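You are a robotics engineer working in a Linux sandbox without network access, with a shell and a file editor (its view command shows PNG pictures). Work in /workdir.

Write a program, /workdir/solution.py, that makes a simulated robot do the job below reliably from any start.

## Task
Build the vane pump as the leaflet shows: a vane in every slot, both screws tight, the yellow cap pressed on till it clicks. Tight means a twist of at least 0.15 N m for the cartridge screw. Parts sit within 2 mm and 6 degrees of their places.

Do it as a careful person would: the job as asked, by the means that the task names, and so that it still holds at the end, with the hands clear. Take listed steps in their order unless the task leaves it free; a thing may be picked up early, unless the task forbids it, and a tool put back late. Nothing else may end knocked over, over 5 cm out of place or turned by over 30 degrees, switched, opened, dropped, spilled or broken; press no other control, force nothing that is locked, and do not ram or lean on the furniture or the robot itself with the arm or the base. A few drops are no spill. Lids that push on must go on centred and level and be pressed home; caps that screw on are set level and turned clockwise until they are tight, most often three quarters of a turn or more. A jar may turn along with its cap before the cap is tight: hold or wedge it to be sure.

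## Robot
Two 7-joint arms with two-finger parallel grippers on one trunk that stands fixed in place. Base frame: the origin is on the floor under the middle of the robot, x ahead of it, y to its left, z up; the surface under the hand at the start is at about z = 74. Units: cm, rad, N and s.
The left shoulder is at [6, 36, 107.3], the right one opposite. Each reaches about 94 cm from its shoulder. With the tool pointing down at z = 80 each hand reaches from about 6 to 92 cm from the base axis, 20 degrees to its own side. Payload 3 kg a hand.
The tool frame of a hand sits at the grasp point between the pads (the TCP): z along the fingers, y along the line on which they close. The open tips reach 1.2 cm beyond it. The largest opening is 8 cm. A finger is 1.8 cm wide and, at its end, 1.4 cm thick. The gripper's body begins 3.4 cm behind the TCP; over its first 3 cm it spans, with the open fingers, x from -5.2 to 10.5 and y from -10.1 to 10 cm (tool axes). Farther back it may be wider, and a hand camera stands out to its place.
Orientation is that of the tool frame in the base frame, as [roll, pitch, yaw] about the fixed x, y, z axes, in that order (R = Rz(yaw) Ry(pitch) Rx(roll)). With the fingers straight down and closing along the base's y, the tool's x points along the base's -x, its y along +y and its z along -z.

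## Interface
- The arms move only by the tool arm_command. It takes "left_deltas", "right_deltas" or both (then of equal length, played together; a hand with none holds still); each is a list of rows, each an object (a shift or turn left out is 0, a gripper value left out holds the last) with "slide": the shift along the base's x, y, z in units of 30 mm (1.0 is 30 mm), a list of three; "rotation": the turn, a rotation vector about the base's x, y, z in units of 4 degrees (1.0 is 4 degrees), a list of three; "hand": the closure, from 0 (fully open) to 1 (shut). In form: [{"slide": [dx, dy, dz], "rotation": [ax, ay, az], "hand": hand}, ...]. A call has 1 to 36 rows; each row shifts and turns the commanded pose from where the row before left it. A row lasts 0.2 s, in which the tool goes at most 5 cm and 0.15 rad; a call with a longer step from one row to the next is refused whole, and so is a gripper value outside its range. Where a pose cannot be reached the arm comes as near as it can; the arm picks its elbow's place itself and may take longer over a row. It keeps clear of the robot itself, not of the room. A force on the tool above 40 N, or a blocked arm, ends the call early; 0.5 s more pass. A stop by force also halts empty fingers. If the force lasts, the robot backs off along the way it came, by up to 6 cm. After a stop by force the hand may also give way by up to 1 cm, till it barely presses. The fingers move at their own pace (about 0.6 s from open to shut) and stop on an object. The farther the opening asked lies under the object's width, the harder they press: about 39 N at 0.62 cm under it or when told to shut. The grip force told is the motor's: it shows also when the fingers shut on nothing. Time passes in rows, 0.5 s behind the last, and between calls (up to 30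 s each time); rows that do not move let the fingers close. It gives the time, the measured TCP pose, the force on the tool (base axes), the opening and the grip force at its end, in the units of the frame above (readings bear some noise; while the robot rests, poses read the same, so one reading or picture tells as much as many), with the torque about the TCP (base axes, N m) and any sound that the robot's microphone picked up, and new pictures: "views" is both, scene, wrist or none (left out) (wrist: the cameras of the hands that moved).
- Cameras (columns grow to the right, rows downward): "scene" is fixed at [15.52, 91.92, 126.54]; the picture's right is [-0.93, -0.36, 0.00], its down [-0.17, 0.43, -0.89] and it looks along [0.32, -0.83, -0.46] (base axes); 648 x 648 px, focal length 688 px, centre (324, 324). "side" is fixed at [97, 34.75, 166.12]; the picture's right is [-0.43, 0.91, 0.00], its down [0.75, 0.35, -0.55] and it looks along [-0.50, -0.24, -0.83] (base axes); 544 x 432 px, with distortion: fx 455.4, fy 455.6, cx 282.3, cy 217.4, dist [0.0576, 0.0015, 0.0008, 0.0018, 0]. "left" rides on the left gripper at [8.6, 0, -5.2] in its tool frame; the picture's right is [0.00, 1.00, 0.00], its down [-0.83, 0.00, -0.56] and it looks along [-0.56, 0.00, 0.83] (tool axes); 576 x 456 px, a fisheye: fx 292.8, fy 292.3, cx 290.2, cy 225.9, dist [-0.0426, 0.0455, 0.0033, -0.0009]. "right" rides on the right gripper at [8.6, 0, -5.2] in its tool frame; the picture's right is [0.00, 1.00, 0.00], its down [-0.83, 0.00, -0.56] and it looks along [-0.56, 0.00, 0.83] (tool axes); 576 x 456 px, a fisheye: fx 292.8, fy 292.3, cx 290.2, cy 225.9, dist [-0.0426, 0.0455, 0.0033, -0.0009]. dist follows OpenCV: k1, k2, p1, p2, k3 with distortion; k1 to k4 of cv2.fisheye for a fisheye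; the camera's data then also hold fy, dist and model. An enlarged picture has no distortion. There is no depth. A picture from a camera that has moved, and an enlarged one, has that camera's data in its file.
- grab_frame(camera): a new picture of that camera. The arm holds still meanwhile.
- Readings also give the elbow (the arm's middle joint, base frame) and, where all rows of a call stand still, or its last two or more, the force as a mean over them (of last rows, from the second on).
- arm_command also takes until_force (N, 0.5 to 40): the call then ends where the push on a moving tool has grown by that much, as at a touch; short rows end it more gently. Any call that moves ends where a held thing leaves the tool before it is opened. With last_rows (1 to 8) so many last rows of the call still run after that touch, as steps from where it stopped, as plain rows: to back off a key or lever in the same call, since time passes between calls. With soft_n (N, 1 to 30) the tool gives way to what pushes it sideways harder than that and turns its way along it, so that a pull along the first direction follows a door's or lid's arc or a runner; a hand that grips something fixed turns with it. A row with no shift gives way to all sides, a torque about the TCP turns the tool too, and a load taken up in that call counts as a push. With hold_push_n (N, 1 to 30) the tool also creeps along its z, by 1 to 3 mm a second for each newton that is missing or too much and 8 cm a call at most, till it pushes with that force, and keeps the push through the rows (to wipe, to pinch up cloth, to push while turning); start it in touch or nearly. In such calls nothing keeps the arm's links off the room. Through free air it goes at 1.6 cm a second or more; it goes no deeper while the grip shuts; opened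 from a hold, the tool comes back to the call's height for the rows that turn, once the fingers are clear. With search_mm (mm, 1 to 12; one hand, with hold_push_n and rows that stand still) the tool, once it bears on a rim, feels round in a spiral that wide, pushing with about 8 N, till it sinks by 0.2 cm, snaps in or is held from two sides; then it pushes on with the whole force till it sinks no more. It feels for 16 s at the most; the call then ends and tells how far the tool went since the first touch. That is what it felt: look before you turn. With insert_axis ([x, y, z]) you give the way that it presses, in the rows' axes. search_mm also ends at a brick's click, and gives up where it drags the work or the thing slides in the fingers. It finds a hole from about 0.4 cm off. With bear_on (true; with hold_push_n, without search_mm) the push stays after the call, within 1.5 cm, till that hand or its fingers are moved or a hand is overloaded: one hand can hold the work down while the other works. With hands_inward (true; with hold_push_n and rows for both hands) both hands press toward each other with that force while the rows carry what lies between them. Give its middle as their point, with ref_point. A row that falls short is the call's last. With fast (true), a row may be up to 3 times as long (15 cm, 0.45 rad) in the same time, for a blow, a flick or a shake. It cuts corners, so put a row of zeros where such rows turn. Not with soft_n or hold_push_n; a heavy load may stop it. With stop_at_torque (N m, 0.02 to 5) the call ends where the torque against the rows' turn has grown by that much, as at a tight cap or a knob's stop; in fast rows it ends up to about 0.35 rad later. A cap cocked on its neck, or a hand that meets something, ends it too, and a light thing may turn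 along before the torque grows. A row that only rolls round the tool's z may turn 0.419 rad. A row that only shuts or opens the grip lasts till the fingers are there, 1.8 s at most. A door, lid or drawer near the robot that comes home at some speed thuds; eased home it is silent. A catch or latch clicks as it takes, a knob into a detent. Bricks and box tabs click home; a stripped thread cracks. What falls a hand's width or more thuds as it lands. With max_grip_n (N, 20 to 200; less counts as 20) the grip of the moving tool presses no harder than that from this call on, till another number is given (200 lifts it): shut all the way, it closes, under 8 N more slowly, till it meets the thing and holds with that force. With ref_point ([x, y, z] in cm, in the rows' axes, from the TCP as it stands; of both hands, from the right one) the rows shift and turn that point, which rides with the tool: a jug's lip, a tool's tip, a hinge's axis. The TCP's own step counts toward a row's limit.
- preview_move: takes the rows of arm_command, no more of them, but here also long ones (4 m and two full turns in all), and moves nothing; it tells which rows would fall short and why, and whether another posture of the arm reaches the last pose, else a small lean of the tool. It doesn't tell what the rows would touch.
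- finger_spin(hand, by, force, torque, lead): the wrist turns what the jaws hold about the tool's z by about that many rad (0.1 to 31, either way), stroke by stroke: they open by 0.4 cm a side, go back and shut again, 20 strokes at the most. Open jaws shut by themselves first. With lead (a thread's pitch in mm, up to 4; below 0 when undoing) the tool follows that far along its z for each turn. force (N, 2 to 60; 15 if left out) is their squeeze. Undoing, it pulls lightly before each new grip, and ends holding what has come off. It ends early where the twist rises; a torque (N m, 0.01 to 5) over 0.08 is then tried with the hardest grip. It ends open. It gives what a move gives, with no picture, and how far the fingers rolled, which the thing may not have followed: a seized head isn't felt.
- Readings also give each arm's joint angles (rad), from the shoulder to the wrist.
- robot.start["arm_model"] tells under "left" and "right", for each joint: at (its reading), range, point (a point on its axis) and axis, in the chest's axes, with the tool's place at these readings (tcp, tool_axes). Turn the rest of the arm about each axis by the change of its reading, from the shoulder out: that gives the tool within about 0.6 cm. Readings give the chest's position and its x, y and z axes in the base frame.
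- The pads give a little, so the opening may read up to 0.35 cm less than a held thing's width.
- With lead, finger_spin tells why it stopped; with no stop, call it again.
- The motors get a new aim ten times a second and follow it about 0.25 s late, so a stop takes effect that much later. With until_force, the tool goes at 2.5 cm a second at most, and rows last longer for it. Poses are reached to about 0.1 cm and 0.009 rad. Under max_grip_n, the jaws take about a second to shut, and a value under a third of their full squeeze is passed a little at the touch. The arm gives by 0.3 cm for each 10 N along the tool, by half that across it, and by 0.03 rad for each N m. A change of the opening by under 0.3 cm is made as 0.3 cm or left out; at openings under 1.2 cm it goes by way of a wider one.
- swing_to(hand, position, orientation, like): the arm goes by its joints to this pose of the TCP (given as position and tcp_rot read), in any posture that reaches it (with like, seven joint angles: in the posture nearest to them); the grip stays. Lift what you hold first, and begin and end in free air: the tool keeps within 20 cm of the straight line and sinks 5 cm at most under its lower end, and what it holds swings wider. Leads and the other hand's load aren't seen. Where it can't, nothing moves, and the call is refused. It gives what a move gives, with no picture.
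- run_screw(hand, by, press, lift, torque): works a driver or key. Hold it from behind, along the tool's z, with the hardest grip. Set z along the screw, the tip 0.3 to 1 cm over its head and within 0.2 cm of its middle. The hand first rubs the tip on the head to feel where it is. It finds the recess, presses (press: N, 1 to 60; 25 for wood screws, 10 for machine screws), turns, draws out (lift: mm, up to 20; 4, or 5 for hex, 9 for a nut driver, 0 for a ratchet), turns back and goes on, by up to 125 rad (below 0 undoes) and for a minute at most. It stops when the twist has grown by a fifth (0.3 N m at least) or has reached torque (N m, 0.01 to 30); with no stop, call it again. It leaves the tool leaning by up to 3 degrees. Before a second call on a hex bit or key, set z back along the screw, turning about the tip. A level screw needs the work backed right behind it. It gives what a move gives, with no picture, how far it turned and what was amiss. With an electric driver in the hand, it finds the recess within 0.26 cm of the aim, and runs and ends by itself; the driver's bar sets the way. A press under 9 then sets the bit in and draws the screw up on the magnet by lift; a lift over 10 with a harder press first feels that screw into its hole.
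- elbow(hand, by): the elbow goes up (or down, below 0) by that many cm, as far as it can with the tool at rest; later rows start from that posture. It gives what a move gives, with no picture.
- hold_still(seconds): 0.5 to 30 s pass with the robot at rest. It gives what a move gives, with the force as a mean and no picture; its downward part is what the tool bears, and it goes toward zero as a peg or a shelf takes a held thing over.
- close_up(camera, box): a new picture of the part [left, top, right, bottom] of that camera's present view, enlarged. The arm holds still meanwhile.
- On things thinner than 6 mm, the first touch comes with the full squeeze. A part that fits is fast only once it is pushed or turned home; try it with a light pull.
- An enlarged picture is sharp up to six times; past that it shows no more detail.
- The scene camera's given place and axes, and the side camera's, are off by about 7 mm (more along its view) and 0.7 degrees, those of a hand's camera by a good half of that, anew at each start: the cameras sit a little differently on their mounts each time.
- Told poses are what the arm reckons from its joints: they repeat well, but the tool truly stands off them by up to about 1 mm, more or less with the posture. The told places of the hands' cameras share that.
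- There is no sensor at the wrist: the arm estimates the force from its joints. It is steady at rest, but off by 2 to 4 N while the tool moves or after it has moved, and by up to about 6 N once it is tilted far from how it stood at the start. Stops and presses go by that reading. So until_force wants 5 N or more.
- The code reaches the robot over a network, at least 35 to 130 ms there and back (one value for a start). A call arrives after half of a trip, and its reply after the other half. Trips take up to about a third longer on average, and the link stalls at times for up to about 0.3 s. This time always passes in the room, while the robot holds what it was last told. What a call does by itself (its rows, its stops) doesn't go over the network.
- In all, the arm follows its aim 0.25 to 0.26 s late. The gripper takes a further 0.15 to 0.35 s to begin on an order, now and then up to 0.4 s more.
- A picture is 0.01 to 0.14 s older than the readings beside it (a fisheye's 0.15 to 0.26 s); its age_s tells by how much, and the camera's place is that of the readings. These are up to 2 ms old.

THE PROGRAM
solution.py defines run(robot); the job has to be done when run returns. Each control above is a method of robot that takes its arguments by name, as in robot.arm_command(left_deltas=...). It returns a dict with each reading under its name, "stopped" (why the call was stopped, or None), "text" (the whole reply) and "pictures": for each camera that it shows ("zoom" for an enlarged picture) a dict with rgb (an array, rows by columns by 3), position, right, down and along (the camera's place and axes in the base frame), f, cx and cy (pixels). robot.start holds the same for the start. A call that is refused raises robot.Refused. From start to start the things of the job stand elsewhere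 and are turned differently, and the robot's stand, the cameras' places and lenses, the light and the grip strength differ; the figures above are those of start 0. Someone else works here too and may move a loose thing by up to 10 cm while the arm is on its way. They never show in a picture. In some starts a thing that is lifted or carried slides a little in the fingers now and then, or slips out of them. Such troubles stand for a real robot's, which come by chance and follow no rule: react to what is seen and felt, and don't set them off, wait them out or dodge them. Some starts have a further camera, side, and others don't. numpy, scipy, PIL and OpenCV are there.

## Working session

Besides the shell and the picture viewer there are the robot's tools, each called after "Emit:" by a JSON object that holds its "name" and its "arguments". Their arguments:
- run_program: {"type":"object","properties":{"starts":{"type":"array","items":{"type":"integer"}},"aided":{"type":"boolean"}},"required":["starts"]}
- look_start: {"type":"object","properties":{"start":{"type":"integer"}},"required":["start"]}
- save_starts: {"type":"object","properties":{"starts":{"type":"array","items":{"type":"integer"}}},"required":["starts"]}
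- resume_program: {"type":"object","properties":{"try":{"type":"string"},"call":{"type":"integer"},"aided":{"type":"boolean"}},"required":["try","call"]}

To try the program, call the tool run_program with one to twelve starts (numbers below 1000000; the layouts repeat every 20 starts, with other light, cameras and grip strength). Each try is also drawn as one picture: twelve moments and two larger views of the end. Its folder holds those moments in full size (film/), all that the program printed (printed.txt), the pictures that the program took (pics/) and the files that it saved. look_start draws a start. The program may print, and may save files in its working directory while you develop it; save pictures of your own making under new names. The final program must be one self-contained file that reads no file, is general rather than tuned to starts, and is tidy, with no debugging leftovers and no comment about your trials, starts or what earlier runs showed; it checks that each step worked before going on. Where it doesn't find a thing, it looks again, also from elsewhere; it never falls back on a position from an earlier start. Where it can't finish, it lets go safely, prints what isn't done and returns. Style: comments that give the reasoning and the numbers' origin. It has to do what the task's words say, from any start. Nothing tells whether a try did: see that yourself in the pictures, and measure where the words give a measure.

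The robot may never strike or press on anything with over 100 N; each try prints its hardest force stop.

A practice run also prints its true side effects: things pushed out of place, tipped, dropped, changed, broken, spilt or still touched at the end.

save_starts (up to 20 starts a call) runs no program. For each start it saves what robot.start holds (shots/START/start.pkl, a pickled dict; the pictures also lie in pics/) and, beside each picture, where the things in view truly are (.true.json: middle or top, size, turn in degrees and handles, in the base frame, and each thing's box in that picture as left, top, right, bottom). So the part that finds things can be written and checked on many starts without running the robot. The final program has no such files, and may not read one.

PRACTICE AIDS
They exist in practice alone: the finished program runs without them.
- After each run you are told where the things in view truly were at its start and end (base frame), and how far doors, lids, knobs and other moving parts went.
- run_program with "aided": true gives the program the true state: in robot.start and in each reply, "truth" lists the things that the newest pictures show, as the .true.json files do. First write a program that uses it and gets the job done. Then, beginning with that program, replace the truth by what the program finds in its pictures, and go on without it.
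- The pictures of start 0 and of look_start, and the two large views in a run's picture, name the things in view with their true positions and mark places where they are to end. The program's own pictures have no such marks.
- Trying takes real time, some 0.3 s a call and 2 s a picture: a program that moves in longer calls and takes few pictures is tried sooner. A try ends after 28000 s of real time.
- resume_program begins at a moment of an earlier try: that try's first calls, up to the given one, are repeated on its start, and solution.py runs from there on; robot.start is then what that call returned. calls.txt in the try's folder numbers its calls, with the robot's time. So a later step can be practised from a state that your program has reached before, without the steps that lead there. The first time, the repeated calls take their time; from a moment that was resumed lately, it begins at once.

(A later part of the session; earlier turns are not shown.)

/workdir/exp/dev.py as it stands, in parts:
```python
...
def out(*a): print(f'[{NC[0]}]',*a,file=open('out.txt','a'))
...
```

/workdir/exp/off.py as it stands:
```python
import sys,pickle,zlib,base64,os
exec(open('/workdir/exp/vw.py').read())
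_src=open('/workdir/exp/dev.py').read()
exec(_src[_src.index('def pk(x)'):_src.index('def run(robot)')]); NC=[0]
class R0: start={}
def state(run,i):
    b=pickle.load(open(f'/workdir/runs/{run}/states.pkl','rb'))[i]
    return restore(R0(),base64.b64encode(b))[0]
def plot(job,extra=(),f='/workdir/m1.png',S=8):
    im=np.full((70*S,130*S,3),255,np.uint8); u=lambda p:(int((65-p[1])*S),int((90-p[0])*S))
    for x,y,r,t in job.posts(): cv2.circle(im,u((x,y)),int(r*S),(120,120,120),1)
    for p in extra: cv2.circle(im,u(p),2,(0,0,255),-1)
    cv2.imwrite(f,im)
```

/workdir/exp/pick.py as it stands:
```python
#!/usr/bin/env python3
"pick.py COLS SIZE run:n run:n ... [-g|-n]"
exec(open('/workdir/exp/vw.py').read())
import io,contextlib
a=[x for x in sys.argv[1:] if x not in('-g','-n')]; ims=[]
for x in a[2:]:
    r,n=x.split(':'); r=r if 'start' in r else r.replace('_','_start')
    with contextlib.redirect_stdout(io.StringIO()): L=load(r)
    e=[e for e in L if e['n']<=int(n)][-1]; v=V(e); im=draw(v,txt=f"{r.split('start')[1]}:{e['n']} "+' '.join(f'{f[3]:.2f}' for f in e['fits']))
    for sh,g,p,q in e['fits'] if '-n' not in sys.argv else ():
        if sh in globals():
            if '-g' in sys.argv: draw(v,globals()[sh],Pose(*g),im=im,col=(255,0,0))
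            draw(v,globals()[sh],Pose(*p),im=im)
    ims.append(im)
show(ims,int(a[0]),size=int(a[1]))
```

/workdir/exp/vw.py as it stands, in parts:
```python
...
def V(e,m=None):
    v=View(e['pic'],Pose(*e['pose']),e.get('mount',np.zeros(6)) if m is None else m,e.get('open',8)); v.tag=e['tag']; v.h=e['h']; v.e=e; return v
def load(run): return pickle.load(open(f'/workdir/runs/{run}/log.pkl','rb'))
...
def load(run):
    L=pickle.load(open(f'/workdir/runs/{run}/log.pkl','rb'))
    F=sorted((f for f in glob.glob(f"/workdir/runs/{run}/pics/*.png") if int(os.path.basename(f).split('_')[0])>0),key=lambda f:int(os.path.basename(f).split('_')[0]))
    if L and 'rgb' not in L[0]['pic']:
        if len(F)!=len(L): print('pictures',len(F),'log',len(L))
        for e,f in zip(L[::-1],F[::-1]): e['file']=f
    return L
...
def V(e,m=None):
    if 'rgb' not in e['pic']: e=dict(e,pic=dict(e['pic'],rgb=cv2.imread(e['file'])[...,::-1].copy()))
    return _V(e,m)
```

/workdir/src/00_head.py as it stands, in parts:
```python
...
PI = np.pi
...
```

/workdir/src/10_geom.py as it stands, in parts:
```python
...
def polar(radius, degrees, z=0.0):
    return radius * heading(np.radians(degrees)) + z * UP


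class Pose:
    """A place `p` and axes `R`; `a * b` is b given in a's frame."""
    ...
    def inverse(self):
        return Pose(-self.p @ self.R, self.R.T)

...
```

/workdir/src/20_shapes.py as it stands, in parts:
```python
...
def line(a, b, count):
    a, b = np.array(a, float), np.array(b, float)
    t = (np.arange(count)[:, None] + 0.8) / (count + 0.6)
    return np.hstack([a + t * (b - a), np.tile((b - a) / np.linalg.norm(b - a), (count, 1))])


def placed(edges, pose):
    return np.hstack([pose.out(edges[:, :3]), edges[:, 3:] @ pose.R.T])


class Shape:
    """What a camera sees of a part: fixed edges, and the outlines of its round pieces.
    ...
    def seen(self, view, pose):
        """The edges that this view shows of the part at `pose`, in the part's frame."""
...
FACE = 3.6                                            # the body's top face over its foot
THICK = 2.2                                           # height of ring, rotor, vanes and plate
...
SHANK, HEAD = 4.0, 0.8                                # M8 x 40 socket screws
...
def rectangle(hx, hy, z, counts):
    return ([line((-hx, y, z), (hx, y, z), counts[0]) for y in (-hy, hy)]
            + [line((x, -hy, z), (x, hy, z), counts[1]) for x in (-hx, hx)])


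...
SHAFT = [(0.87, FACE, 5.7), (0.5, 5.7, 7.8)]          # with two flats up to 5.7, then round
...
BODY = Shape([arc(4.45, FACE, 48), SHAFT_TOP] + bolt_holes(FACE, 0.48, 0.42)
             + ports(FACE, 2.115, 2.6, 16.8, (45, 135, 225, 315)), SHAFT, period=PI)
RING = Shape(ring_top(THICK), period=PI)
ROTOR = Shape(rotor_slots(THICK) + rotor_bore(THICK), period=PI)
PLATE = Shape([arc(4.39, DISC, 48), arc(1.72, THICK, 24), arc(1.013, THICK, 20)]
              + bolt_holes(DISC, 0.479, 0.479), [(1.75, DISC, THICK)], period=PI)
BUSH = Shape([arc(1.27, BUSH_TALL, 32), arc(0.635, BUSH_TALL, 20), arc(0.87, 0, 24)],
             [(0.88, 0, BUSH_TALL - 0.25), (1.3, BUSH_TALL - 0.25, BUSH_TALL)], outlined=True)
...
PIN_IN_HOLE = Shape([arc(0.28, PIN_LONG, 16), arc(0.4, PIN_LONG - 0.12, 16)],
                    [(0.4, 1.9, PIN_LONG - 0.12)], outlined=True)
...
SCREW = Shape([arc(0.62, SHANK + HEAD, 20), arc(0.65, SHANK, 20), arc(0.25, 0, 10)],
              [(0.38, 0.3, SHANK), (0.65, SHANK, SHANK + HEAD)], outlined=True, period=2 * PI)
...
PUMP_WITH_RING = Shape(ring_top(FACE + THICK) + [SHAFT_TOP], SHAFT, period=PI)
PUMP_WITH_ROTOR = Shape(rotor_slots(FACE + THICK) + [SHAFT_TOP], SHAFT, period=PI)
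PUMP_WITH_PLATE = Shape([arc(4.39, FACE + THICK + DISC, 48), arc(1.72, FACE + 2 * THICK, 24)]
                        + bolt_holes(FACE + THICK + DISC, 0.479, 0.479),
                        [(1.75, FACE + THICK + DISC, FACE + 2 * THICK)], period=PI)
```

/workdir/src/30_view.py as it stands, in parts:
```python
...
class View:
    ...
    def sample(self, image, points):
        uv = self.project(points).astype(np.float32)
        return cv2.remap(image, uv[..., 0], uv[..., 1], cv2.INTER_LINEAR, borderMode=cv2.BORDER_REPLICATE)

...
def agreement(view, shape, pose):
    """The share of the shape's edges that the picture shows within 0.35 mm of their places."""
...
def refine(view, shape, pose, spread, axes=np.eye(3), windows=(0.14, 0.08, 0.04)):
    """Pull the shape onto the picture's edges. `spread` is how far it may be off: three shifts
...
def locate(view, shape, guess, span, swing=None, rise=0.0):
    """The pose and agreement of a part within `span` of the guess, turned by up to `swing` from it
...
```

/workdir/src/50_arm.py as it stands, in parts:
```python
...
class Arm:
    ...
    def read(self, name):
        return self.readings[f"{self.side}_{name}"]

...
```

```bash
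cd /workdir && cat > exp/o4.py <<'E'
exec(open('/workdir/exp/off.py').read())
import io,contextlib,collections
from multiprocessing import Pool
AFTER=dict(pin=BODY,ring=PUMP_WITH_RING,rotor=PUMP_WITH_ROTOR,vane=PUMP_WITH_ROTOR,plate=PUMP_WITH_PLATE,bush=PUMP_WITH_PLATE,screw=PUMP_WITH_PLATE)
TOP=dict(pin=PIN_IN_HOLE,ring=RING,rotor=ROTOR,vane=Shape([*rectangle(0.56, 0.15, THICK, (8, 4))],period=PI),plate=PLATE,
  bush=Shape(BUSH.edges[:2]),screw=Shape(SCREW.edges[:2],[(0.65, SHANK, SHANK + HEAD)],outlined=True))
def one(s):
    run=f'023_start{s}'
    with contextlib.redirect_stdout(io.StringIO()): L=load(run)
    S=pickle.load(open(f'/workdir/runs/{run}/states.pkl','rb')); R=[]
    for i in range(1,19):
        if i+1 not in S: break
        job=state(run,i+1); n=NC[0]; name,seat=job.fitted[-1]
        es=[e for e in L if e['n']<=n]; pos=es[-1]; neg=[e for e in es if e['fits'] and e['fits'][0][0].startswith(('PUMP','BODY'))][-1]
        row=[name,s,pos['n']]
        for e in(pos,neg):
            v=V(e); p,q=locate(v,AFTER[name],job.pump,.5,.05,.15)
            if e is neg: p=Pose(*e['fits'][0][2])
            g=p*seat; r=refine(v,TOP[name],g,[.15 if name=='vane' else .03,.03,0,0,0,0],g.R)
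            row+=[q,agreement(v,TOP[name],r),(p.inverse()*r).p]
        R.append(row+[p.p[2]])
    return R
R=sum(Pool(2).map(one,range(10,22)),[])
for sh in sorted({r[0] for r in R}):
    x=[r for r in R if r[0]==sh]; P=lambda k:np.round(np.percentile([r[k] for r in x],[0,10,50,90,100]),2)
    print(sh,len(x),'pump',P(3),'pos',P(4),'neg',P(7))
print(np.round(np.percentile([np.hypot(*r[5][:2]) for r in R if r[0]=='vane'],[0,10,50,90,100]),2))
print([(r[0],r[1],r[2],round(float(r[4]),2)) for r in R if r[4]<.6])
E
python3 exp/o4.py
```

```text
bush 3 pump [0.92 0.92 0.96 0.99 1.  ] pos [1. 1. 1. 1. 1.] neg [0.21 0.21 0.24 0.29 0.3 ]
pin 18 pump [0.75 0.79 0.87 0.98 0.98] pos [0.62 0.68 0.9  0.97 0.98] neg [0.   0.   0.06 0.11 0.17]
plate 3 pump [0.89 0.9  0.94 0.96 0.97] pos [0.91 0.92 0.97 0.99 1.  ] neg [0.19 0.19 0.21 0.23 0.24]
ring 7 pump [0.69 0.73 0.86 0.88 0.88] pos [0.78 0.81 0.91 0.93 0.94] neg [0.09 0.1  0.12 0.14 0.16]
rotor 6 pump [0.76 0.77 0.79 0.96 0.98] pos [0.72 0.74 0.75 0.89 0.91] neg [0.15 0.16 0.17 0.21 0.22]
screw 3 pump [0.61 0.62 0.66 0.77 0.8 ] pos [0.24 0.28 0.46 0.46 0.46] neg [0.12 0.13 0.16 0.27 0.29]
vane 52 pump [0.67 0.73 0.82 0.97 0.99] pos [0.42 0.46 0.67 0.95 1.  ] neg [0.33 0.48 0.61 0.78 0.83]
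[1.97 2.06 2.11 2.16 2.22]
[('vane', 11, 313, 0.42), ('vane', 11, 336, 0.44), ('vane', 11, 455, 0.5), ('vane', 13, 277, 0.54), ('vane', 15, 202, 0.42), ('vane', 15, 222, 0.54), ('vane', 15, 242, 0.46), ('vane', 15, 266, 0.5), ('vane', 15, 312, 0.49), ('vane', 15, 384, 0.57), ('screw', 15, 492, 0.46), ('screw', 15, 536, 0.24), ('vane', 16, 318, 0.48), ('vane', 16, 344, 0.54), ('vane', 16, 368, 0.5), ('vane', 18, 226, 0.54), ('vane', 18, 271, 0.5), ('vane', 18, 296, 0.42), ('vane', 18, 413, 0.58), ('screw', 18, 538, 0.46), ('vane', 19, 343, 0.47), ('vane', 19, 365, 0.42), ('vane', 19, 386, 0.5), ('vane', 19, 454, 0.54)]
```

```bash
cd /workdir && python3 exp/pick.py 4 330 023_11:313 023_15:202 023_18:296 023_19:454 023_15:492 023_15:536 023_18:538 023_15:384 -n
```

```text
(no output)
```

View /workdir/m1.png

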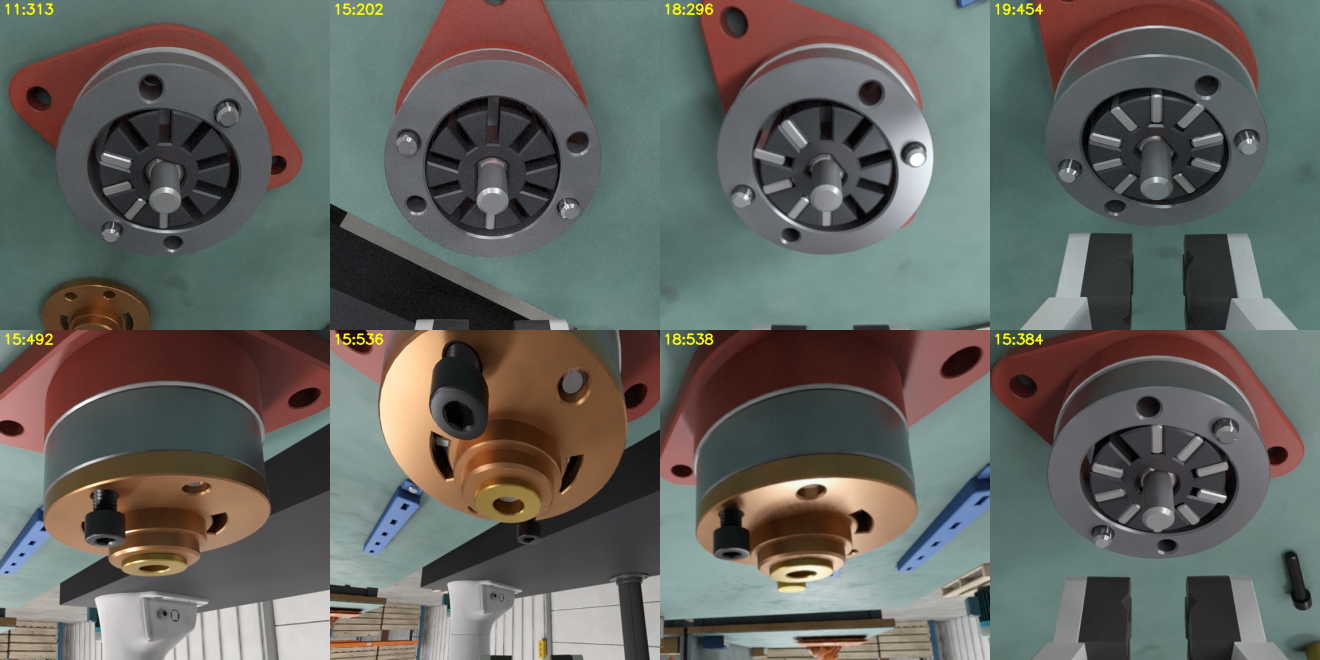

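```bash
cd /workdir && python3 - <<'E'
s=open('/workdir/exp/o4.py').read()
s=s.replace("row+=[q,agreement(v,TOP[name],r),(p.inverse()*r).p]","""b=0
            if name=='vane':
                pts=line((-.4,0,THICK),(.45,0,THICK),12); pts=Shape([placed(pts,seat)],SHAFT).seen(v,p)[:,:3]
                land=np.array([polar(rr,a,FACE+THICK) for a in range(18,360,36) for rr in(2.0,2.3)])
                b=np.median(v.sample(v.tone,p.out(pts)[None]))/np.median(v.sample(v.tone,p.out(land)[None])) if len(pts) else -1
            row+=[q,b,(p.inverse()*r).p]""").replace("if r[4]<.6","if r[0]=='vane' and (r[4]<1.2 or r[7]>1.1)").replace("round(float(r[4]),2))","round(float(r[4]),2),round(float(r[7]),2))").replace("for sh in sorted({r[0] for r in R}):","for sh in ['vane']:")
exec(s)
E
```

```text
vane 52 pump [0.67 0.73 0.82 0.97 0.99] pos [1.15 1.47 1.63 1.73 1.78] neg [0.19 0.24 0.36 0.7  0.77]
[1.97 2.06 2.11 2.16 2.22]
[('vane', 16, 223, 1.15, 0.22)]
```

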